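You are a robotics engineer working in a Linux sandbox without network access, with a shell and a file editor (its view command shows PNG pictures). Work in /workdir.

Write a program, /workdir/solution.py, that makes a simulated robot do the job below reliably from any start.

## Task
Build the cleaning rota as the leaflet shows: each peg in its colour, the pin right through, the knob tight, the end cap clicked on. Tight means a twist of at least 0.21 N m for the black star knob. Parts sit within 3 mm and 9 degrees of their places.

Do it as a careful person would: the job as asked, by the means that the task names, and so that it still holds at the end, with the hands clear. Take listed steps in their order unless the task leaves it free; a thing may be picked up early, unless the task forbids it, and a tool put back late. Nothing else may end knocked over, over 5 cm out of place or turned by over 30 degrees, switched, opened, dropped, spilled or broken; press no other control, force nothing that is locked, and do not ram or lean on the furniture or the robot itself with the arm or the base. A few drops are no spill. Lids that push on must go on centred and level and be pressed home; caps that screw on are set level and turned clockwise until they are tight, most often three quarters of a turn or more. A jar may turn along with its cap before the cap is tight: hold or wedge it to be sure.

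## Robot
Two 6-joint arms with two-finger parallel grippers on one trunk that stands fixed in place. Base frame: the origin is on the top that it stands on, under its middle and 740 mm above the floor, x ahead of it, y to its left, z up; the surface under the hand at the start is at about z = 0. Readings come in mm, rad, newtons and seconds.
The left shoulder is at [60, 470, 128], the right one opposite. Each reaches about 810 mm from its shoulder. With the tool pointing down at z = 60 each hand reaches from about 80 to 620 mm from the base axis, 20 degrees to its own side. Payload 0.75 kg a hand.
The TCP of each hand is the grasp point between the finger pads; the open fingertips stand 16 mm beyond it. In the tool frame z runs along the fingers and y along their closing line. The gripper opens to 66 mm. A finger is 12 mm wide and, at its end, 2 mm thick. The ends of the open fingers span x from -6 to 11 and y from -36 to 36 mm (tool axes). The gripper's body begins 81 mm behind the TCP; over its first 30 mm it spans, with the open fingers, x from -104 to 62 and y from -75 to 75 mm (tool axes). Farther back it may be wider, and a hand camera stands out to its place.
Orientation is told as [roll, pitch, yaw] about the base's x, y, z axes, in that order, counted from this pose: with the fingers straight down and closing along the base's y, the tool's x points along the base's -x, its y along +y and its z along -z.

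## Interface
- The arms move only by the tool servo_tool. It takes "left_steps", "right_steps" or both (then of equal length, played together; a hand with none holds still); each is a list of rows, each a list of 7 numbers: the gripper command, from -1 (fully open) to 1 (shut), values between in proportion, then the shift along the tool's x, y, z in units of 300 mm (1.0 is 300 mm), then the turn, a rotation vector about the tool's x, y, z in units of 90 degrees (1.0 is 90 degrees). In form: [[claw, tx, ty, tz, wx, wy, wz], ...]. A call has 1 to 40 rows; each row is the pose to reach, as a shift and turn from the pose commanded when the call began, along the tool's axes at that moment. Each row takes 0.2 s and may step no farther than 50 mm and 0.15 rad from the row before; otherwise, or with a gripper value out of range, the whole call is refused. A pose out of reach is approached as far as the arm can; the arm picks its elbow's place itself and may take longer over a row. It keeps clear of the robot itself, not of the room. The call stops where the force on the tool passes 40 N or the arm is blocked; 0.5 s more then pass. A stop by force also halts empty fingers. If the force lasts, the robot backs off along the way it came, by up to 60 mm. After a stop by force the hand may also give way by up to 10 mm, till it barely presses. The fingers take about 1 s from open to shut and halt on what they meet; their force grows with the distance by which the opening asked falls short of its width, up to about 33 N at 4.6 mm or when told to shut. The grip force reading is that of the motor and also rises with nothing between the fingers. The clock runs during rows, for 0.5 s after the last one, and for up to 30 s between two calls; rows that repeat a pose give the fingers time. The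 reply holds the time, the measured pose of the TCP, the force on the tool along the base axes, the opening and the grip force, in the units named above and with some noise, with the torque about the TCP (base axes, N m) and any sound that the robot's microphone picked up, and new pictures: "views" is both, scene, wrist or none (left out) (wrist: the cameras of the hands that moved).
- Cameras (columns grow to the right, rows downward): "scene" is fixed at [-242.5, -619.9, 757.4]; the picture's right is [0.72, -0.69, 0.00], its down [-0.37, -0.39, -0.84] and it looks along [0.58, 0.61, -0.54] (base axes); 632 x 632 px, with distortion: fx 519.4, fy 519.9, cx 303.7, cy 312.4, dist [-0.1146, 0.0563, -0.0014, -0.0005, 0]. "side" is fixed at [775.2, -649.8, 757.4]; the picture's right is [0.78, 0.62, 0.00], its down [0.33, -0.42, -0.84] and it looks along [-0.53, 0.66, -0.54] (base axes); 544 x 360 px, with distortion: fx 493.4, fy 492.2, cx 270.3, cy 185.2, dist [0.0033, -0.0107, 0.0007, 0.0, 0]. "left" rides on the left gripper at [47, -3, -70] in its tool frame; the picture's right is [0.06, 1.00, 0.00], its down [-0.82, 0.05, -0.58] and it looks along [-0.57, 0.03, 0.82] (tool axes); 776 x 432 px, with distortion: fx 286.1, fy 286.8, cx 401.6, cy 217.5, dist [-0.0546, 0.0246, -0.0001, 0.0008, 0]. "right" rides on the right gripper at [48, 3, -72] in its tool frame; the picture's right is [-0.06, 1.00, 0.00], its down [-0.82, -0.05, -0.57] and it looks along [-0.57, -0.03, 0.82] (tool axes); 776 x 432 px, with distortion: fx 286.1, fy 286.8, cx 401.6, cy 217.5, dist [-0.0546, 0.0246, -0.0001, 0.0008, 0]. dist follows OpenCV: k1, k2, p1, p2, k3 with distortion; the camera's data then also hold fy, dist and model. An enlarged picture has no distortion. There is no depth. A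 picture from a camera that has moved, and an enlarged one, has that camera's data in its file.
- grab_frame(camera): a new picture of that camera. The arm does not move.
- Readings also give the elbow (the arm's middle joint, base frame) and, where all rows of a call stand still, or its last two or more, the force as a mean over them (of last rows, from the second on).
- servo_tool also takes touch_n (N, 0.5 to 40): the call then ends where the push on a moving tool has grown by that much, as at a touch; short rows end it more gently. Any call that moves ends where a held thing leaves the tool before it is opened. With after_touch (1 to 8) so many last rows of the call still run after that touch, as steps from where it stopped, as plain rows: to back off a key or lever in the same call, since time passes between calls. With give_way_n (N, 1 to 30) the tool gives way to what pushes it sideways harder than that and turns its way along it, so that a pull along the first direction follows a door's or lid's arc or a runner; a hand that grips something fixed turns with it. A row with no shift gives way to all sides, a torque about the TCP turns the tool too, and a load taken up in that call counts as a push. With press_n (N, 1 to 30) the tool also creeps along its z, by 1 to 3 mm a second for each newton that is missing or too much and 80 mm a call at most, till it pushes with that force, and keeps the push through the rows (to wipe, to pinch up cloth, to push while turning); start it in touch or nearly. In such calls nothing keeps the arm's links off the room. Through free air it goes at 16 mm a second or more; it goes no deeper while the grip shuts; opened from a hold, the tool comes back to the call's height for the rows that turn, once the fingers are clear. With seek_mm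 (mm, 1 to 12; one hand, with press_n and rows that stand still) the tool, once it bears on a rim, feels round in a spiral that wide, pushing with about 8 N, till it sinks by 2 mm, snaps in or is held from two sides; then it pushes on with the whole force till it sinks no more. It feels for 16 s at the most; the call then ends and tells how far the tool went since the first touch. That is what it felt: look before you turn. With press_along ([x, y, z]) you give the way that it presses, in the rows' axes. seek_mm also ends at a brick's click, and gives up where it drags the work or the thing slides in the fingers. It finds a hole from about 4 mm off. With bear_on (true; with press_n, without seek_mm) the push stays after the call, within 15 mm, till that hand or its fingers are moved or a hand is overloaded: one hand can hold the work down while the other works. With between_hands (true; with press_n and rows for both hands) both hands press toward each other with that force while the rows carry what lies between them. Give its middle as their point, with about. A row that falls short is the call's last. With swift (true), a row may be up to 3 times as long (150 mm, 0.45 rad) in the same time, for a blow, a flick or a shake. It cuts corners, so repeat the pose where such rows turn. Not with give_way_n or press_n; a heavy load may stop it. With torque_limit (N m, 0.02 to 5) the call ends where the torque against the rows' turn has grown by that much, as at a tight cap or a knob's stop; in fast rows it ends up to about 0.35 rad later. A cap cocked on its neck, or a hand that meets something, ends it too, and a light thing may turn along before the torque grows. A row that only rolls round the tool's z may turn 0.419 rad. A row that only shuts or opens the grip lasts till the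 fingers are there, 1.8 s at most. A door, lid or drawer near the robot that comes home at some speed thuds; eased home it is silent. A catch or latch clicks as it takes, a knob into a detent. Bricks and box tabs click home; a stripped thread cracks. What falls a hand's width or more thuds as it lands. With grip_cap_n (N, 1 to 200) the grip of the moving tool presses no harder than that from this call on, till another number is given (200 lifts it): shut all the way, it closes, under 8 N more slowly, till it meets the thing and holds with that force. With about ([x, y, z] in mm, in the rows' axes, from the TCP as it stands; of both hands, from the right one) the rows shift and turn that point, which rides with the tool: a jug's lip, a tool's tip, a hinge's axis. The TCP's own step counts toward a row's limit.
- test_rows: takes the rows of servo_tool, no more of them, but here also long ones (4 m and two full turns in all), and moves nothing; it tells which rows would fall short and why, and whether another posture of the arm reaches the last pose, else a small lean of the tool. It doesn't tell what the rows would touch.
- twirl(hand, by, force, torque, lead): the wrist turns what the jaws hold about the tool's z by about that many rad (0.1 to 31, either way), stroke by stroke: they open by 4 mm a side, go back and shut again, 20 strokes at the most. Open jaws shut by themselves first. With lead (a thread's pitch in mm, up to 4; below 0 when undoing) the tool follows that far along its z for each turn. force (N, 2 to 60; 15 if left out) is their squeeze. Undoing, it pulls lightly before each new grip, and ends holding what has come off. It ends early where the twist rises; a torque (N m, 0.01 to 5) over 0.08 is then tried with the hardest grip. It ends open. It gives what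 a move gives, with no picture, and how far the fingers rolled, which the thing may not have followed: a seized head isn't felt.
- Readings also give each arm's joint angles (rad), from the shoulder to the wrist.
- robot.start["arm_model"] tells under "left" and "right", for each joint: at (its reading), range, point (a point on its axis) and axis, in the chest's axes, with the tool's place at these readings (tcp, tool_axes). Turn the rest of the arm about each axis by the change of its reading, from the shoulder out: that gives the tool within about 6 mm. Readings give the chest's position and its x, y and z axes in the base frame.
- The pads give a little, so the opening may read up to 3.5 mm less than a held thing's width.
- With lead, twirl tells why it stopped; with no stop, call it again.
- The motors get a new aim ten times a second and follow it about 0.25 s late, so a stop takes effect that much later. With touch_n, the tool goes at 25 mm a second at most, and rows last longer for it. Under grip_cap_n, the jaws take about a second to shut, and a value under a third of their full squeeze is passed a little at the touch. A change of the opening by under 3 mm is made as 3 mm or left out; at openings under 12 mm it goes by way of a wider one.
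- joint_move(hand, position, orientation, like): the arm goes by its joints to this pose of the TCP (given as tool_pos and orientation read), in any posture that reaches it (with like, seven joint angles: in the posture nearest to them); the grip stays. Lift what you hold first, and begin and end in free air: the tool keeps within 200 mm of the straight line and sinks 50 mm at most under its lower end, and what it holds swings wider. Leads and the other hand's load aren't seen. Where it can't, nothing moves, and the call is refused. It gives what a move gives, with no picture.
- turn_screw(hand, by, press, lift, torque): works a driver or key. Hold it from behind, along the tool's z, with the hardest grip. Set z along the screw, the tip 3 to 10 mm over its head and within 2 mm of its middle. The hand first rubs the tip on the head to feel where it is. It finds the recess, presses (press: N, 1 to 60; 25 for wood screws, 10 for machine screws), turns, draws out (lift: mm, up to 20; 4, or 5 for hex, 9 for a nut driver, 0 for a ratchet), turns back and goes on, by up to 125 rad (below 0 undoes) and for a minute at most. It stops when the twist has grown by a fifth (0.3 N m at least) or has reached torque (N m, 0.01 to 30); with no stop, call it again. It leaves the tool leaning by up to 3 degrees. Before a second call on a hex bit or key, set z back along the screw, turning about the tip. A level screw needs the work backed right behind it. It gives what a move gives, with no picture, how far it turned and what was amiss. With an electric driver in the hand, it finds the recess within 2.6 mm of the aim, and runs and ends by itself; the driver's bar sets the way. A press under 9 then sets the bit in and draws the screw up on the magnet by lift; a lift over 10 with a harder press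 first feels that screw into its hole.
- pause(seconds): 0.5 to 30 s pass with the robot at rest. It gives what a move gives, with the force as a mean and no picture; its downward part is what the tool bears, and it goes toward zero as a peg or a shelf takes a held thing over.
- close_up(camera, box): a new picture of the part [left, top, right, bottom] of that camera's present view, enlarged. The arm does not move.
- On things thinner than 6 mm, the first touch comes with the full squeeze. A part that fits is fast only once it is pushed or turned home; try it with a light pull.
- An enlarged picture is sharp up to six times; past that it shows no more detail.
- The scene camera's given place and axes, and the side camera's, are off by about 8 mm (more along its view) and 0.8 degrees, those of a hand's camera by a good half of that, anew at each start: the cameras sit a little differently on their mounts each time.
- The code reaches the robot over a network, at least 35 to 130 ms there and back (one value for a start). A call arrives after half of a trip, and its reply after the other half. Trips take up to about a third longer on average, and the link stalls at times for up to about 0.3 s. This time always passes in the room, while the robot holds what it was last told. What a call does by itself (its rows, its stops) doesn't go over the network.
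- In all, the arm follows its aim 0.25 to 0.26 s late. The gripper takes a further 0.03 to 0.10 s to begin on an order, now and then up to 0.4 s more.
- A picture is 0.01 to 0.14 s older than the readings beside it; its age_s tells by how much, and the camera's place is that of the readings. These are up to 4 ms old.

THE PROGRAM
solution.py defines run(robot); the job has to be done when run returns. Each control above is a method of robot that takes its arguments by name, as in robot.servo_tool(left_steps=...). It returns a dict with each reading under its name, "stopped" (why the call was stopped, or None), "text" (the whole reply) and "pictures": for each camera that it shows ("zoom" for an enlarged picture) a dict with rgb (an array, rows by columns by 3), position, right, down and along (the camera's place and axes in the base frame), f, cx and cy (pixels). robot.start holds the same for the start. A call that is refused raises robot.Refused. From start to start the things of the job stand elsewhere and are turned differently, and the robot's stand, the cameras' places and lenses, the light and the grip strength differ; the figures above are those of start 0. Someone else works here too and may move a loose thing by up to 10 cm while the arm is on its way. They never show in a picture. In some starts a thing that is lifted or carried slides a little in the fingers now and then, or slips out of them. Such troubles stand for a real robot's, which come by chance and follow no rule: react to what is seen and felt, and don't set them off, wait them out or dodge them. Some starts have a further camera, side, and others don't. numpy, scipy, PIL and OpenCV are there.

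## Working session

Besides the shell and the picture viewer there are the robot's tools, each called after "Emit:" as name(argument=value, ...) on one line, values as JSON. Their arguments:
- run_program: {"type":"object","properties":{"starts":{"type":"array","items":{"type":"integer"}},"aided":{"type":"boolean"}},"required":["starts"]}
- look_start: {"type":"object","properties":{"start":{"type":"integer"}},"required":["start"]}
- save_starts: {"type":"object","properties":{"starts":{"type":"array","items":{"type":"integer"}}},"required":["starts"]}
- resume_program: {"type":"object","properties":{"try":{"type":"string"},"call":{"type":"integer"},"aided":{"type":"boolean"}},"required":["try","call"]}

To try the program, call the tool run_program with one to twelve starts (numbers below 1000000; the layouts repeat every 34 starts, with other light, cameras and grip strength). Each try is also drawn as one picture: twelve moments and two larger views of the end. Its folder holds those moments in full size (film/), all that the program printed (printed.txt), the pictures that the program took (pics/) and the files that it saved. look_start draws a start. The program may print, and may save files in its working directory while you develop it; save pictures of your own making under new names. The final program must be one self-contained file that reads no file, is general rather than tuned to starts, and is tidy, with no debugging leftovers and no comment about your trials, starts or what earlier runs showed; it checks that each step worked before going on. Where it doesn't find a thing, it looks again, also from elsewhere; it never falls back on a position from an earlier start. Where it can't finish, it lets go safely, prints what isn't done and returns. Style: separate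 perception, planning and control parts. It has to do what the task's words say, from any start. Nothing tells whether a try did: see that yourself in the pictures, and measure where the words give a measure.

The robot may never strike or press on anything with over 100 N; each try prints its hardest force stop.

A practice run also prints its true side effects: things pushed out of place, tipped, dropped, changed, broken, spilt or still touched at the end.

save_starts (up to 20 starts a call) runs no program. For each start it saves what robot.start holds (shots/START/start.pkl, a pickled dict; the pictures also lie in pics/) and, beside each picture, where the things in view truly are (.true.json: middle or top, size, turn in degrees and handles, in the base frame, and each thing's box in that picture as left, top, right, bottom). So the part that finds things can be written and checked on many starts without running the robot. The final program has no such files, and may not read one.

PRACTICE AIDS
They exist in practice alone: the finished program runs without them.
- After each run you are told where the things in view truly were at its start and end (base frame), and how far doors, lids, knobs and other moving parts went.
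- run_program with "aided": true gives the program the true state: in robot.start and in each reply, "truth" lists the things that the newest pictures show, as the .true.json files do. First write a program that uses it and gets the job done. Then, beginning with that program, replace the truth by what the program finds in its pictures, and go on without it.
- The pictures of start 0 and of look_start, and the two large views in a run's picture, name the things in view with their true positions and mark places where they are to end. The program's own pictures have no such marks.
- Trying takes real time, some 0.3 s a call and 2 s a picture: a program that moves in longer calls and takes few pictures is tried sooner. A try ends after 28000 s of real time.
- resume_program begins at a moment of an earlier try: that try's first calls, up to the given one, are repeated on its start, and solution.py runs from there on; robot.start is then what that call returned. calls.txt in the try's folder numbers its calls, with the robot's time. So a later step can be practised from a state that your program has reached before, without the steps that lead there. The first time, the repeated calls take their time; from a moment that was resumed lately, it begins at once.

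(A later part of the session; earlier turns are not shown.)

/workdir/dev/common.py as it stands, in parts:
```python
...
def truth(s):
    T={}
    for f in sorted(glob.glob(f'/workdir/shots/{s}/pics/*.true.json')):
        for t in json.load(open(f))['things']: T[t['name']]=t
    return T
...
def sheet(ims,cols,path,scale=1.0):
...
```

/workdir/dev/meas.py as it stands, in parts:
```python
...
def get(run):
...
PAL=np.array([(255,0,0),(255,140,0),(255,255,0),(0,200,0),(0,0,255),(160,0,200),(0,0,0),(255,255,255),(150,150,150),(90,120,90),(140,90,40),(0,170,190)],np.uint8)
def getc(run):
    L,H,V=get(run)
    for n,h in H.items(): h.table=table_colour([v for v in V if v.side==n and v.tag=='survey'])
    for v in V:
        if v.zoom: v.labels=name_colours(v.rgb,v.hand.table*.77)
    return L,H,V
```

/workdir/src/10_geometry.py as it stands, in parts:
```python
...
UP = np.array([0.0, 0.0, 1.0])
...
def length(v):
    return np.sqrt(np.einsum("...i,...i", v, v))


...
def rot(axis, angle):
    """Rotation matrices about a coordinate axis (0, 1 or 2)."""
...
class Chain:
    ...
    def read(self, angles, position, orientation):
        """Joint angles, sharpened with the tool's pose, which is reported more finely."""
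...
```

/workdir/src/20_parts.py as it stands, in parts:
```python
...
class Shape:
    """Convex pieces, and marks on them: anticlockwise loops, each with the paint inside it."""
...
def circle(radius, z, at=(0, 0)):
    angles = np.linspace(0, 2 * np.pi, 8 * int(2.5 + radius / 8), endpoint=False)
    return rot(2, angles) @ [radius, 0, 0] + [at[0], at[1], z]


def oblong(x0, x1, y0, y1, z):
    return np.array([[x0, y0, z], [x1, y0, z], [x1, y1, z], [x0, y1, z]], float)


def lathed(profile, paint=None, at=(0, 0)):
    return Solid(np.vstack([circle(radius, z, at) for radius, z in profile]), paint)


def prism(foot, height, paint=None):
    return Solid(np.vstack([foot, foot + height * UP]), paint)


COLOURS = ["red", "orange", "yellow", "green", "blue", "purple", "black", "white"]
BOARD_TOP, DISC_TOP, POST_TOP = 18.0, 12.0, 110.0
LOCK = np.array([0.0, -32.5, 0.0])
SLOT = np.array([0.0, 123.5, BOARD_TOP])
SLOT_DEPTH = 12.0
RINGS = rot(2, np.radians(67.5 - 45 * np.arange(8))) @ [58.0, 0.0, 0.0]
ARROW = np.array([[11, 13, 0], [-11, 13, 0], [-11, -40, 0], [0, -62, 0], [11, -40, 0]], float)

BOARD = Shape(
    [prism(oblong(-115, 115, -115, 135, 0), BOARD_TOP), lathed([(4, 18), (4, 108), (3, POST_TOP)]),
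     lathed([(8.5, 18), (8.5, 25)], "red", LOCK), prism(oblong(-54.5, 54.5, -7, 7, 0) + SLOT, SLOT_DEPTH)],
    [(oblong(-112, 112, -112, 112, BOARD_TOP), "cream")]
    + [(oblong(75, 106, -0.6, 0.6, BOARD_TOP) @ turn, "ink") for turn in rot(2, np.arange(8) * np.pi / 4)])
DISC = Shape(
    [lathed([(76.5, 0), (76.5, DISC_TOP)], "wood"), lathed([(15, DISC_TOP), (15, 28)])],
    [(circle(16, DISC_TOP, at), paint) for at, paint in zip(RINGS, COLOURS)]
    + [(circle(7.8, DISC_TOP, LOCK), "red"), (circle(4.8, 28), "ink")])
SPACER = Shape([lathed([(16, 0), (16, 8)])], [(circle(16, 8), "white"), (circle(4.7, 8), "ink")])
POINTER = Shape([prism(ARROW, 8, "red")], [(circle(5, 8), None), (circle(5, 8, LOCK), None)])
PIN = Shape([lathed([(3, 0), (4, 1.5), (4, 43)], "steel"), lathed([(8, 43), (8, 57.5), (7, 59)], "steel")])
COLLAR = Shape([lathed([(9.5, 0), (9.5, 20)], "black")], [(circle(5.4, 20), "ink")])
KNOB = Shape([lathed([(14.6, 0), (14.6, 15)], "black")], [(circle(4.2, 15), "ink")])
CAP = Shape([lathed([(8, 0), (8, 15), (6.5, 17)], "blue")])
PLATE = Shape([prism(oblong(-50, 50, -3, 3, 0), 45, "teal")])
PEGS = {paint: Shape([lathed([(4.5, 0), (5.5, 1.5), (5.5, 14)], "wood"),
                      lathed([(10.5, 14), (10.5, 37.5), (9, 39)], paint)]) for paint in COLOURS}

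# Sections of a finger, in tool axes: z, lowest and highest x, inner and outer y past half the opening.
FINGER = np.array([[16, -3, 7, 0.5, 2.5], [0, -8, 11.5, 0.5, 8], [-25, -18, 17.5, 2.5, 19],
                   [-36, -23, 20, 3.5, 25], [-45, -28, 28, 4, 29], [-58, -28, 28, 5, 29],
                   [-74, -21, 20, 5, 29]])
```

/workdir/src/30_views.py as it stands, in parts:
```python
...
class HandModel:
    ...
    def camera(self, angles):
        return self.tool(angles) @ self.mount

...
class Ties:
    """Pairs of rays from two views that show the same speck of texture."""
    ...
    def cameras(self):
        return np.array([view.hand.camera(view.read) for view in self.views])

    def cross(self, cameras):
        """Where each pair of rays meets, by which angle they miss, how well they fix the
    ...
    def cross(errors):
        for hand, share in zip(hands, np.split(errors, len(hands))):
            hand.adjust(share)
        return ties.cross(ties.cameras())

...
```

```bash
cd /workdir; cat dev/common.py dev/lib.py dev/meas.py dev/exp2.py dev/exp1.py dev/t2.py; ls pics | head -50; ls dev/*.png 2>/dev/null | head -50
```

```text
import json,glob,pickle,numpy as np,cv2
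from PIL import Image
def truth(s):
    T={}
    for f in sorted(glob.glob(f'/workdir/shots/{s}/pics/*.true.json')):
        for t in json.load(open(f))['things']: T[t['name']]=t
    return T
def start(s): return pickle.load(open(f'/workdir/shots/{s}/start.pkl','rb'))
def proj(p,X):
    X=np.asarray(X,float); d=X-p['position']
    x=d@p['right'];y=d@p['down'];z=d@p['along']
    x=x/z;y=y/z
    if 'dist' in p:
        k1,k2,p1,p2,k3=p['dist']; r=x*x+y*y; g=1+k1*r+k2*r*r+k3*r**3
        x,y=x*g+2*p1*x*y+p2*(r+2*x*x),y*g+p1*(r+2*y*y)+2*p2*x*y
    return np.stack([p['f']*x+p['cx'],p.get('fy',p['f'])*y+p['cy']],-1)
def sheet(ims,cols,path,scale=1.0):
    ims=[np.asarray(i) for i in ims]
    if scale!=1: ims=[cv2.resize(i,None,fx=scale,fy=scale,interpolation=cv2.INTER_AREA if scale<1 else cv2.INTER_CUBIC) for i in ims]
    h=max(i.shape[0] for i in ims);w=max(i.shape[1] for i in ims)
    rows=(len(ims)+cols-1)//cols
    W=np.zeros((rows*h,cols*w,3),np.uint8)
    for k,i in enumerate(ims):
        if i.ndim==2: i=np.dstack([i]*3)
        W[(k//cols)*h:(k//cols)*h+i.shape[0],(k%cols)*w:(k%cols)*w+i.shape[1]]=i[...,:3]
    Image.fromarray(W).save(path)
import glob,os,sys,time
for f in sorted(glob.glob('/workdir/src/*.py')): exec(compile(open(f).read(),f,'exec'))
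from common import *
np.set_printoptions(precision=2,suppress=True,linewidth=170)
def mkhands(d):
    H={}
    for h in ('left','right'):
        c=Chain(d['arm_model'][h],d['chest position'])
        q=c.read(d[h+'_joint angles'],d[h+'_tool_pos'],d[h+'_orientation']);p=d['pictures'][h]
        H[h]=HandModel(c,inverse(c.forward(q))@pose(p['position'],Rotation.from_matrix(np.c_[p['right'],p['down'],p['along']]).as_matrix()))
    return H
def loadrun(run,tags=None):
    L=pickle.load(open(f'/workdir/runs/{run}/log.pkl','rb'));H=mkhands(L[0][2])
    files={c:sorted(glob.glob(f'/workdir/runs/{run}/pics/*_{c}.png'),key=lambda f:int(os.path.basename(f).split('_')[0])) for c in ('left','right','zoom','scene','side')}
    V=[];last=None
    for n,(name,kw,r,tag) in enumerate(L):
        if 'left_tool_pos' in r: last=r
        for c,p in r['pictures'].items():
            f=files[c].pop(0) if files[c] else None;h=kw['camera'] if c=='zoom' else c
            if f and h in H and (tags is None or tag in tags) and name!='start':
                q=H[h].chain.read(last[h+'_joint angles'],last[h+'_tool_pos'],last[h+'_orientation'])
                v=View(dict(p,rgb=np.array(Image.open(f))[...,:3]),H[h],q,last[h+'_width']);v.tag=tag;v.side=h;v.file=f;v.call=n;v.zoom=c=='zoom';V.append(v)
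    return L,H,V
from lib import *
mask=np.full((432,776),1,np.uint8)
cv2.fillPoly(mask,[np.array([[0,212],[322,140],[330,200],[246,432],[0,432]]),np.array([[776,225],[470,145],[460,210],[570,432],[776,432]])],0)
def get(run):
    L,H,V=loadrun(run);f=f'cal_{run}.npy'
    if not os.path.exists(f):
        W=[v for v in V if not v.zoom and v.tag not in('fingers','own')]
        for v in W: v.free=mask
        T=calibrate(list(H.values()),W);P,m=T.cross();np.save(f,[h.errors for h in H.values()])
        b=truth(int(run.split('start')[1])%34)['rota board'];Q=(P-b['centre'])@rot(2,np.radians(b['yaw']));ok=(abs(Q[:,:2])<105).all(1)&(abs(P[:,2]-18)<6)
        A=np.c_[P[ok,:2]-b['centre'][:2],np.ones(ok.sum())];z=P[ok,2];w=np.ones(len(z))
        for k in range(9): c=np.linalg.lstsq(A*w[:,None],z*w,rcond=None)[0];w=1/np.sqrt(0.1+(A@c-z)**2)
        print(len(P),'%.2f'%(np.median(abs(m))*286),'board',ok.sum(),c*[1e3,1e3,1],np.median(P[abs(P[:,2])<3,2]))
        for h in H.values(): print('   ',np.degrees(h.offset),np.degrees(h.sag),(h.errors*h.SPREAD)[12:15],h.errors[15:]*.5)
    for h,e in zip(H.values(),np.load(f)): h.adjust(e)
    for v in V: v.locate()
    return L,H,V
def rect(v,O,ex,ey,xr,yr,s,step=5,gamma=0.7):
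    x=np.arange(xr[0],xr[1],1/s);y=np.arange(yr[1],yr[0],-1/s)
    P=np.array(O,float)+x[None,:,None]*np.array(ex)+y[:,None,None]*np.array(ey)
    uv=v.project(P).astype(np.float32);im=(255*(cv2.remap(v.rgb,uv[...,0],uv[...,1],cv2.INTER_CUBIC)/255)**gamma).astype(np.uint8);g=im.copy()
    for a in range(int(np.ceil(xr[0]/step))*step,int(xr[1]),step):
        c=int(round((a-xr[0])*s));cv2.line(g,(c,0),(c,9999),(0,255,255));cv2.putText(im,str(a),(c,10),0,0.35,(255,0,255))
    for a in range(int(np.ceil(yr[0]/step))*step,int(yr[1]),step):
        c=int(round((yr[1]-a)*s));cv2.line(g,(0,c),(9999,c),(0,255,255));cv2.putText(im,str(a),(0,c),0,0.35,(255,0,255))
    return cv2.addWeighted(im,.75,g,.25,0)
if __name__=='__main__':
    get('006_start4')
    L,H,V=get('006_start0')
    F=[v for v in V if v.tag=='fingers']
    ims=[]
    for k,ax in ((0,0),(1,1),(2,1)):
        T=F[4*k].tool;ims.append(rect(F[4*k+2],T[:3,3]+(T[:3,1]*-36 if k==0 else 0),T[:3,ax],T[:3,2],(-115,115),(-150,30),2.3,10,0.45))
    for k,ax in ((0,0),(1,1),(2,1)):
        T=F[4*k].tool;ims.append(rect(F[4*k+3],T[:3,3]+(T[:3,1]*-36 if k==0 else 0),T[:3,ax],T[:3,2],(-55,55),(-50,25),4.8,5,0.45))
    sheet(ims,3,'/tmp/a.png')
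def shape_of(n):
    k=n.split()[-1];return PEGS[n.split()[0]] if k=='peg' else globals()[k.upper()]
def true_places(t):
    sh=shape_of(t['name']);c=np.array(t['centre']);y=np.radians(t['yaw']);a=np.radians(t['tilt'])
    Rs=[rot(2,y)@rot(0,a)] if t['tilt'] in(0,180) else [rot(2,y+k*np.pi/6)@rot(0,a) for k in range(12)]
    out=[pose(c-R@sh.middle,R) for R in Rs]
    if t['tilt']==0: out[0][2,3]=t['foot_top_z'][0]
    return out
def draw(fit,v,size=150,k=None):
    c=v.project(apply(fit.place,fit.shape.middle));r=max(14,1.3*fit.shape.radius*v.focal[0]/v.depth(apply(fit.place,fit.shape.middle)));k=size/2/r
    im=cv2.warpAffine(v.rgb,np.array([[k,0,size/2-k*c[0]],[0,k,size/2-k*c[1]]]),(size,size),flags=cv2.INTER_CUBIC)
    for p in v.project(Outline(fit.shape,fit.place,v,getattr(fit,'screens',())).points): cv2.circle(im,tuple(np.rint((p-c)*k+size/2).astype(int)),0 if size<250 else 1,(255,0,255),-1)
    return im
PAL=np.array([(255,0,0),(255,140,0),(255,255,0),(0,200,0),(0,0,255),(160,0,200),(0,0,0),(255,255,255),(150,150,150),(90,120,90),(140,90,40),(0,170,190)],np.uint8)
def getc(run):
    L,H,V=get(run)
    for n,h in H.items(): h.table=table_colour([v for v in V if v.side==n and v.tag=='survey'])
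    for v in V:
        if v.zoom: v.labels=name_colours(v.rgb,v.hand.table*.77)
    return L,H,V
LEFT=[(-85,420,250,0,0,70),(-85,300,260,-15,0,0),(-65,430,250,0,0,-70),(-60,470,250,15,0,0),(-55,340,260,-10,15,0),(-45,500,250,25,0,0),(-40,400,250,0,-15,80),(-50,200,260,-20,0,0),(-20,240,260,0,0,-80),(-15,390,250,15,0,0),(0,300,260,-10,-15,0),(15,380,250,15,15,-70),(25,360,250,5,0,0),(45,200,260,-15,0,0),(30,250,260,0,0,70)]
RIGHT=[(20,380,250,15,0,0),(30,260,260,0,0,70),(45,220,260,-15,0,0),(42,480,250,25,0,0),(45,400,250,0,15,-70),(55,360,260,-10,-15,0),(65,430,250,0,0,70),(80,300,260,-15,0,0),(85,400,250,0,0,-70)]
BOX=np.array([[x,y,z] for x in (-104,0,65) for y in (-75,0,75) for z in (-70,-120)]+[[0,40,16],[0,-40,16],[0,0,16],[0,80,-40],[0,-80,-40],[50,0,-200],[-50,0,-200],[0,50,-200],[0,-50,-200]],float)
def clear(ch,q):
    T=ch.forward(q);P=np.einsum('...ij,kj->...ki',T[...,:3,:3],BOX)+T[...,None,:3,3]
    near=length(P[...,:2]-POST)<90
    return (P[...,2]>np.where(near,135,80)).all(-1)&((P[...,0]<440+P[...,2]*0.55)|(P[...,2]>330)).all(-1)&(length(P[...,:2])>110).all(-1)&(q>ch.low+.05).all(-1)&(q<ch.high-.05).all(-1)&(q[...,4]>0.3)&(abs(q[...,3])<1.9)
def safe_go(A,q,**kw):
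    u=np.linspace(0,1,25)[:,None]
    if not clear(A.chain,A.cmd+u*(q-A.cmd)).all():
        for lift in (0.1,0.2,0.3,0.45,0.6):
            d=np.array([0,-lift,0,0,0,0]);a,b=A.cmd+d,q+d
            if clear(A.chain,a+u*(b-a)).all(): break
        A.go(a,0);A.go(b,0)
    return A.go(q,2,**kw)
def lookq(H,X,az,el,dist):
    d=-np.array([np.cos(az)*np.cos(el),np.sin(az)*np.cos(el),np.sin(el)])
    R=rot_between(UP,d+1e-9)@rot(2,np.linspace(0,6.28,24))@rot_between(unit([0,-0.42,1]),UP)
    return H.read_angles(H.chain.solve(pose(X-d*dist,R)@inverse(H.mount)))
def zoom(robot,A,H,X,half):
    p=A.r['pictures'][A.side];C=H.camera(A.q);l=(X-C[:3,3])@C[:3,:3];u=l[:2]/l[2]*p['f']+[p['cx'],p['cy']]
    h=max(36,half/l[2]*p['f']);robot.close_up(camera=A.side,box=[int(u[0]-h*1.3),int(max(0,u[1]-h)),int(u[0]+h*1.3),int(u[1]+h)])
def run(robot):
    global POST
    d=robot.start;tr={t['name']:t for t in d['truth']};POST=np.array(tr['rota board']['centre'][:2])
    L, R = A0(robot, 'left'), A0(robot, 'right');H={}
    for A in (L,R):
        p=d['pictures'][A.side];H[A.side]=HandModel(A.chain,inverse(A.chain.forward(A.q))@pose(p['position'],Rotation.from_matrix(np.c_[p['right'],p['down'],p['along']]).as_matrix()))
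    mask=np.full((432,776),1,np.uint8)
    cv2.fillPoly(mask,[np.array([[0,212],[322,140],[330,200],[246,432],[0,432]]),np.array([[776,225],[470,145],[460,210],[570,432],[776,432]])],0)
    R.go(station(R.chain, *RIGHT[0]));V=[]
    for A, S in ((L, LEFT), (R, RIGHT)):
        for i, s in enumerate(S):
            TAG[0] = 'survey'
            r=A.go(station(A.chain, *s),2, views='wrist');V.append(View(r['pictures'][A.side],H[A.side],A.q,66));V[-1].free=mask
    R.go(station(R.chain, *RIGHT[0]))
    calibrate(list(H.values()),V);h=H['left']
    def shoot(name,X,el,dist,half,azs):
        X=np.array(X,float)
        for dd in (dist,dist+30,dist+70):
          for az in azs:
            Q=lookq(h,X,np.radians(az),np.radians(el),dd);ok=clear(L.chain,Q)
            if ok.any():
                Q=Q[ok];TAG[0]=name;safe_go(L,Q[np.argmin(abs(Q-L.cmd).sum(1))],views='wrist')
                if half: zoom(robot,L,h,X,half)
                return
        print('no view',name,el)
    B=pose([*POST,0],rot(2,np.radians(tr['rota board']['yaw'])))
    AZ=[150,180,120,210,90,240,60,270]
    for az in range(0,360,45): shoot('cal',[*POST,18],55,260,0,[az])
    items=[('post',[*POST,90],30),('postfoot',[*POST,45],35),('socket',apply(B,[0,-36,22]),15),('slot',apply(B,[0,125,22]),60)]
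    pegs=[n for n in tr if 'peg' in n];pegs.sort(key=lambda n:(-tr[n]['tilt'],tr[n]['centre'][2]))
    items+=[(n,tr[n]['centre'],max(tr[n]['size'])*0.6) for n in ['rota disc','red pointer',pegs[0],pegs[-1],'tall collar','black star knob','flat spacer','lock pin','title plate'] if n in tr]
    items.insert(5,('hub',tr['rota disc']['centre'],30))
    for n,X,half in items:
        shoot(n,X,88,180,half,AZ);shoot(n,X,35,200,half,AZ)
    # fingers seen by the other hand
    TAG[0]='fingers'
    safe_go(L,h.read_angles(L.chain.solve(pose([260,60,230],TOOL_DOWN))),views='wrist')
    g=H['right'];X=np.array([260,60,270.])
    Q=lookq(g,X,np.radians(-100),np.radians(3),270);Q=Q[np.isfinite(Q).all(1)&(Q>R.chain.low).all(1)&(Q<R.chain.high).all(1)&(Q[:,4]>.15)];q=Q[np.argmin(abs(Q[:,3])+abs(Q[:,5]))];print(q)
    R.go(q,2)
    for roll,claw in ((0,-1),(90,-1),(90,0.5),(45,-1),(-45,-1),(-90,-1)):
        L.claw=claw;L.go(h.read_angles(L.chain.solve(pose([260,60,230],rot(2,np.radians(roll-10))@TOOL_DOWN))),5,views='wrist')
        R.send([R.cmd],views='wrist');zoom(robot,R,g,X+[0,0,30],110);zoom(robot,R,g,X-[0,0,30],35)
    R.go(station(R.chain, *RIGHT[0]))
    TAG[0]='own'
    safe_go(L,h.read_angles(L.chain.solve(pose([POST[0]-60,POST[1],150],TOOL_DOWN))))
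    for claw in (-1,-0.3,0.4,0.8,1):
        L.claw=claw;L.send([L.cmd]*3,views='wrist');robot.close_up(camera='left',box=[270,120,530,264])
class A0:
    def __init__(s, robot, side):
        s.robot, s.side = robot, side
        s.chain = Chain(robot.start['arm_model'][side], robot.start['chest position'])
        s.take(robot.start); s.cmd = s.q.copy(); s.claw = -1.0
    def take(s, r):
        s.r = r
        s.q = s.chain.read(r[s.side+'_joint angles'], r[s.side+'_tool_pos'], r[s.side+'_orientation'])
    def send(s, qs, **kw):
        for k in range(0, len(qs), 40):
            part = qs[k:k+40]
            rel = inverse(s.chain.forward(s.cmd)) @ s.chain.forward(np.array(part))
            rows = [[float(v) for v in (s.claw, *(m[:3, 3]/300), *(vector_of(m[:3, :3])/(np.pi/2)))] for m in rel]
            r = s.robot.servo_tool(**{s.side+'_steps': rows}, **(kw if k+40 >= len(qs) else {}))
            s.cmd = np.array(part[-1]); s.take(r)
            if r['stopped']: print('STOP', r['stopped'])
        return r
    def go(s, q, hold=1, **kw):
        if q.ndim == 2: q = s.chain.solve(q)
        assert np.isfinite(q).all()
        u = np.linspace(0, 1, 30)[:, None]
        T = s.chain.forward(s.cmd+u*(q-s.cmd))
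        a = length(vector_of(T[1:, :3, :3] @ T[:-1, :3, :3].transpose(0, 2, 1)))
        if a.sum() > 2.8:
            s.go((s.cmd+q)/2, 0); return s.go(q, hold, **kw)
        n = max(1, int(np.ceil(29*max(length(np.diff(T[:, :3, 3], axis=0)).max()/46, a.max()/0.14))))
        u = np.r_[np.arange(1, n)/n, 1-0.3/n, [1]*(1+hold)][:, None]
        return s.send(list(s.cmd+u*(q-s.cmd)), **kw)
def station(ch, az, r, z, lean, side, roll):
    az, lean, side, roll = np.radians([az, lean, side, roll])
    return pose(ch.shoulder*[1, 1, 0]+rot(2, az)@[r, 0, z], rot(2, az)@rot(1, -lean)@rot(0, side)@rot(2, roll)@TOOL_DOWN)
from meas import *
np.set_printoptions(precision=1)
def tips(V):
    g=np.percentile([v.rgb.mean(2) for v in V],75,axis=0).astype(np.float32);v=V[0];out=[]
    for sy in (-1,1):
        x,z=np.mgrid[-14:20:0.1,-5:26:0.1];uv=v.project(apply(v.tool,np.dstack([x,0*x+sy*33.8,z]))).astype(np.float32)
        im=cv2.remap(g,uv[...,0],uv[...,1],cv2.INTER_LINEAR);m=im<(np.percentile(im,3)+np.percentile(im,97))/2
        out+=[z[m&(abs(x-2)<2)].max(),x[m&(abs(z-6)<.2)].max()]
    return np.array(out)
R=[]
for run in [f'005_start{s}' for s in (0,1,2,3,4,5,8,16,17,19,26,27)]+['006_start0','006_start4']:
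    s=int(run.split('start')[1]);L,H,V=loadrun(run);V=[v for v in V if not v.zoom and v.tag not in('finger','fingers','own')]
    for v in V: v.free=mask
    tr=truth(s);b=tr['rota board'];B=pose([*b['centre'][:2],0],rot(2,np.radians(b['yaw'])))
    t=time.time();calibrate(list(H.values()),V);P=calibrate(list(H.values()),V,B);np.save(f'cal_{run}.npy',[h.errors for h in H.values()])
    Q=apply(inverse(B),P);ok=(abs(Q[:,:2])<105).all(1)&(abs(P[:,2]-18)<6)
    A=np.c_[P[ok,:2]-b['centre'][:2],np.ones(ok.sum())];z=P[ok,2];w=np.ones(len(z))
    for k in range(9): c=np.linalg.lstsq(A*w[:,None],z*w,rcond=None)[0];w=1/np.sqrt(0.1+(A@c-z)**2)
    tp=[tips([v for v in V if v.side==h]) for h in H];R.append(np.ravel(tp))
    print(s,'%.1fs'%(time.time()-t),len(P),ok.sum(),c*[1e3,1e3,1],'%.2f'%np.median(P[abs(P[:,2])<3,2]),*tp,*[(h.errors*h.SPREAD)[18:23]*[1,1,1,1e3,1e3] for h in H.values()])
print(np.mean(R,0),np.std(R,0))
```

View /workdir/start0/pics/000_scene.png

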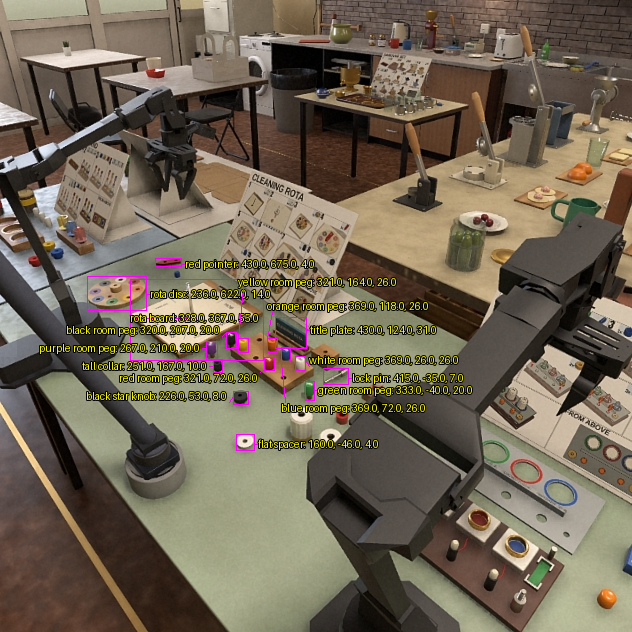

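```bash
cd /workdir/dev; python3 -c "
from meas import *
L,H,V=get('005_start0')
S=[v for v in V if v.tag=='survey']
print(len(S))
sheet([v.rgb for v in S[:15]],3,'/tmp/a.png',0.66)
for n,t in truth(0).items(): print({k:v for k,v in t.items() if k!='box'})
"
```

```text
24
{'name': 'rota board', 'centre': [328.0, 367.0, 55.0], 'size': [230.0, 250.0, 110.0], 'yaw': -89.0, 'tilt': 0, 'foot_top_z': [0.0, 110.0]}
{'name': 'flat spacer', 'centre': [160.0, -46.0, 4.0], 'size': [32.0, 32.0, 8.0], 'yaw': -175.0, 'tilt': 0, 'foot_top_z': [0.0, 8.0]}
{'name': 'rota disc', 'centre': [236.0, 622.0, 14.0], 'size': [153.0, 153.0, 28.0], 'yaw': -61.0, 'tilt': 0, 'foot_top_z': [0.0, 28.0]}
{'name': 'red room peg', 'centre': [321.0, 72.0, 26.0], 'size': [21.0, 21.0, 39.0], 'yaw': -90.0, 'tilt': 0, 'foot_top_z': [6.0, 45.0]}
{'name': 'orange room peg', 'centre': [369.0, 118.0, 26.0], 'size': [21.0, 21.0, 39.0], 'yaw': -90.0, 'tilt': 0, 'foot_top_z': [6.0, 45.0]}
{'name': 'yellow room peg', 'centre': [321.0, 164.0, 26.0], 'size': [21.0, 21.0, 39.0], 'yaw': -90.0, 'tilt': 0, 'foot_top_z': [6.0, 45.0]}
{'name': 'green room peg', 'centre': [333.0, -40.0, 20.0], 'size': [21.0, 21.0, 39.0], 'yaw': 119.0, 'tilt': 0, 'foot_top_z': [0.0, 39.0]}
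{'name': 'blue room peg', 'centre': [369.0, 72.0, 26.0], 'size': [21.0, 21.0, 39.0], 'yaw': -90.0, 'tilt': 0, 'foot_top_z': [6.0, 45.0]}
{'name': 'purple room peg', 'centre': [267.0, 210.0, 20.0], 'size': [21.0, 21.0, 39.0], 'yaw': 39.0, 'tilt': 0, 'foot_top_z': [0.0, 39.0]}
{'name': 'black room peg', 'centre': [320.0, 207.0, 20.0], 'size': [21.0, 21.0, 39.0], 'yaw': 96.0, 'tilt': 0, 'foot_top_z': [0.0, 39.0]}
{'name': 'white room peg', 'centre': [369.0, 26.0, 26.0], 'size': [21.0, 21.0, 39.0], 'yaw': -90.0, 'tilt': 0, 'foot_top_z': [6.0, 45.0]}
{'name': 'red pointer', 'centre': [430.0, 675.0, 4.0], 'size': [22.0, 75.0, 8.0], 'yaw': -118.0, 'tilt': 0, 'foot_top_z': [0.0, 8.0]}
{'name': 'lock pin', 'centre': [415.0, -35.0, 7.0], 'size': [16.0, 16.0, 59.0], 'yaw': 80.0, 'tilt': 84, 'foot_top_z': [-4.0, 17.0]}
{'name': 'tall collar', 'centre': [251.0, 167.0, 10.0], 'size': [19.0, 19.0, 20.0], 'yaw': -4.0, 'tilt': 0, 'foot_top_z': [0.0, 20.0]}
{'name': 'title plate', 'centre': [430.0, 124.0, 31.0], 'size': [100.0, 6.0, 45.0], 'yaw': -90.0, 'tilt': 0, 'foot_top_z': [8.0, 53.0]}
{'name': 'black star knob', 'centre': [226.0, 53.0, 8.0], 'size': [30.0, 30.0, 15.0], 'yaw': 11.0, 'tilt': 0, 'foot_top_z': [0.0, 15.0]}
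```

View /tmp/a.png

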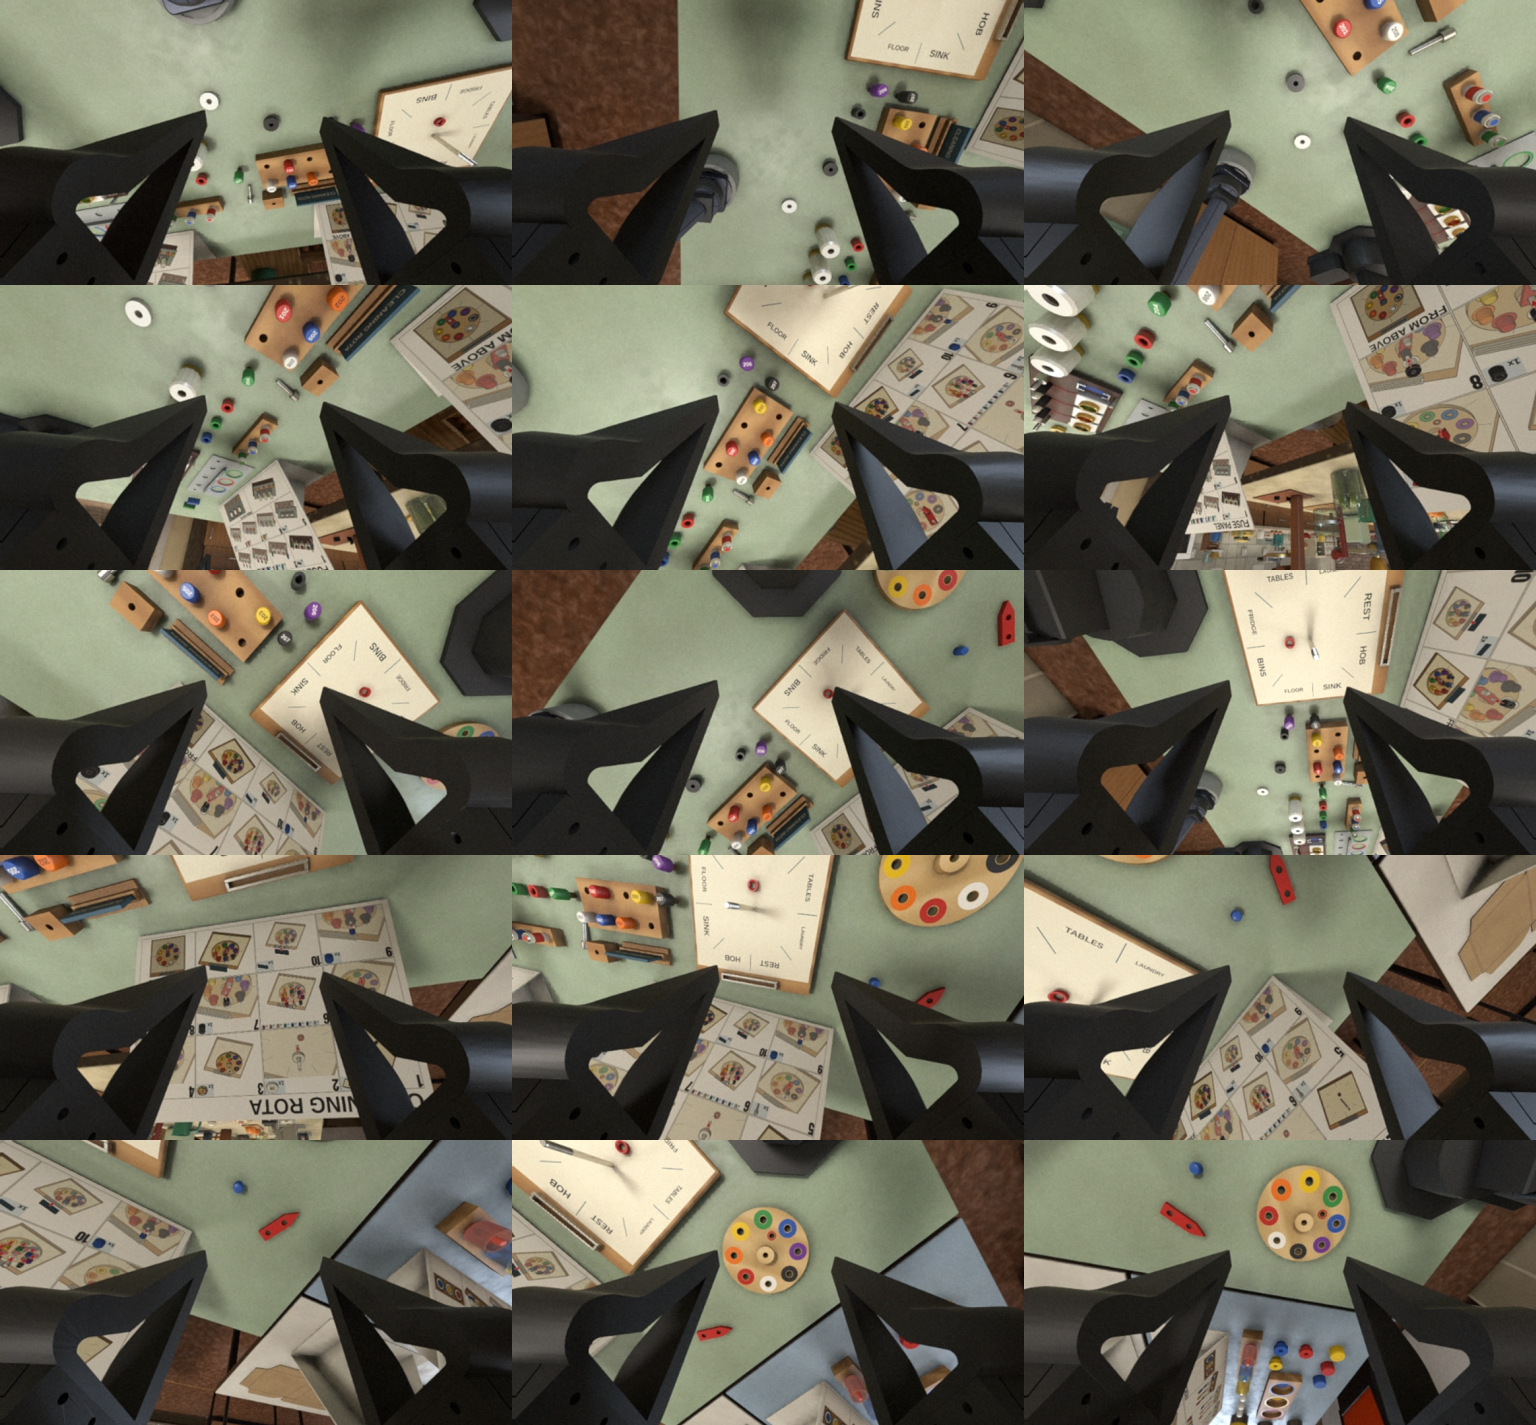

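```bash
cd /workdir; python3 - <<'E'
s=open('src/20_parts.py').read()
a=s.index('COLOURS = ['); b=s.index('# Sections of a finger')
new='''COLOURS = ["red", "orange", "yellow", "green", "blue", "purple", "black", "white"]
BOARD_TOP, DISC_TOP, POST_TOP, RACK_TOP, BLOCK_TOP = 18.0, 12.0, 110.0, 21.0, 35.0
LOCK = np.array([0.0, -33.0, 0.0])
SLOT = np.array([0.0, 123.0, BOARD_TOP])
SLOT_DEPTH = 10.0
RINGS = rot(2, np.radians(67.5 - 45 * np.arange(8))) @ [58.0, 0.0, 0.0]
RACK_HOLES = np.array([(x, y, 6.0) for x in (-69, -23, 23, 69) for y in (-24, 24)])
ARROW = np.array([[11, 13, 0], [-11, 13, 0], [-11, -40, 0], [0, -62, 0], [11, -40, 0]], float)

BOARD = Shape(
    [prism(oblong(-115, 115, -115, 135, 0), BOARD_TOP), lathed([(4, 18), (4, 108), (3, POST_TOP)]),
     lathed([(8.5, 18), (8.5, 25)], "red", LOCK), prism(oblong(-55, 55, -7.2, 7.2, 0) + SLOT, SLOT_DEPTH)],
    [(oblong(-110, 110, -110, 110, BOARD_TOP), "cream")]
    + [(oblong(75, 106, -0.6, 0.6, BOARD_TOP) @ turn, "ink") for turn in rot(2, np.arange(8) * np.pi / 4)])
DISC = Shape(
    [lathed([(78, 0), (78, DISC_TOP)], "wood"), lathed([(15, DISC_TOP), (15, 28)])],
    [(circle(16, DISC_TOP, at), paint) for at, paint in zip(RINGS, COLOURS)]
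    + [(circle(8, DISC_TOP, LOCK), "red"), (circle(4.8, 28), "ink")])
SPACER = Shape([lathed([(16, 0), (16, 8)])], [(circle(16, 8), "white"), (circle(4.7, 8), "ink")])
POINTER = Shape([prism(ARROW, 8, "red")], [(circle(4.9, 8), None), (circle(4.9, 8, LOCK), None)])
PIN = Shape([lathed([(3, 0), (4, 1.5), (4, 43)], "steel"), lathed([(8, 43), (8, 57.5), (7, 59)], "steel")])
COLLAR = Shape([lathed([(9.5, 0), (9.5, 20)], "black")], [(circle(5.4, 20), "ink")])
KNOB = Shape([lathed([(14.6, 0), (14.6, 15)], "black")], [(circle(4.2, 15), "ink")])
CAP = Shape([lathed([(8, 0), (8, 11.4), (5.6, 15.3)], "blue")])
PLATE = Shape([prism(oblong(-50, 50, -3, 3, 0), 45, "teal")])
PEGS = {paint: Shape([lathed([(4.5, 0), (5.5, 1.5), (5.5, 15)], "wood"),
                      lathed([(10.5, 15), (10.5, 37.5), (9, 39)], paint)]) for paint in COLOURS}
RACK = Shape([prism(oblong(-90, 90, -45, 45, 0), RACK_TOP, "wood")])
STAND = Shape([prism(oblong(-58, 58, -18, 18, 0), 8, "wood"), prism(oblong(-58, 58, -7.5, 7.5, 8), 10)])
BLOCK = Shape([prism(oblong(-20, 20, -20, 20, 0), BLOCK_TOP, "wood")], [(circle(4.6, BLOCK_TOP), "ink")])

'''
open('src/20_parts.py','w').write(s[:a]+new+s[b:])
E
cat > src/45_votes.py <<'E'

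# ======================================================================================
# Perception: searching the table
# ======================================================================================

class Votes:
    """For each cell of the space just above the table, how many views see each paint there."""

    CORNER, CELL, SIZE = np.array([-120.0, -510.0, 0.0]), np.array([3.0, 3.0, 4.0]), (290, 470, 16)

    def __init__(self, views):
        self.counts = np.zeros((PAINTS.index("cream"), *self.SIZE), np.uint8)
        for view in views:
            labels = np.where(view.free, view.labels + 1, 0).astype(np.uint8)
            lens = np.vstack([np.c_[np.diag(view.focal), view.centre], UP]) @ view.camera[:3, :3].T
            near = length(self.spots(0) - view.eye) < 1.9 * view.eye[2]
            for level in range(self.SIZE[2]):
                corner = self.CORNER + level * self.CELL * UP - view.eye
                mapping = lens @ np.c_[np.diag(self.CELL)[:, [1, 0]], corner]
                seen = near * cv2.warpPerspective(labels, mapping, self.SIZE[1::-1],
                                                  flags=cv2.INTER_NEAREST | cv2.WARP_INVERSE_MAP)
                cells = np.nonzero(seen)
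                self.counts[(seen[cells] - 1, *cells, level)] += 1
        self.total = self.counts.sum(0, np.uint8)

    def spots(self, z):
        return np.dstack([*np.indices(self.SIZE[:2]), np.zeros(self.SIZE[:2])]) * self.CELL + self.CORNER + z * UP

    def share(self, paint):
        likeness = LIKENESS[PAINTS.index(paint)]
        return sum(weight * count for weight, count in zip(likeness, self.counts) if weight) / (self.total + np.float32(0.7))
E
cd dev; cat > t20.py <<'E'
from meas import *
ims=[]
for s in map(int,sys.argv[1:]):
    L,H,V=getc(f'005_start{s}');V=[v for v in V if v.tag=='survey']
    [v.labels for v in V]
    t=time.time();W=Votes(V);print(time.time()-t)
    ims.append(PAL[W.counts[...,2].argmax(0)]*(W.total[...,2:3]>0))
    occ=(W.share('table')<0.15)&(W.total>1);h=np.cumprod(occ,2).sum(2)*4
    im=cv2.applyColorMap((h*3.9).astype(np.uint8),cv2.COLORMAP_JET)[...,::-1].copy()
    T=Ties(V);P,m,g,so=T.cross(T.cameras());P=P[so&(abs(m)<.0015)&(g>3e-4)]
    for p in P[P[:,2]>62]: cv2.circle(im,tuple(((p-W.CORNER)/W.CELL)[1::-1].astype(int)),1,(255,255,255) if p[2]<150 else (255,0,255),-1)
    ims.append(im)
    ims.append((W.share('steel')[...,2]*255).astype(np.uint8))
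sheet([i[::-1,::-1] for i in ims],3,'/tmp/a.png',1.15)
E
python3 t20.py 0 4 17 27
```

```text
0.8069617748260498
0.6744906902313232
0.6294753551483154
0.660886287689209
```

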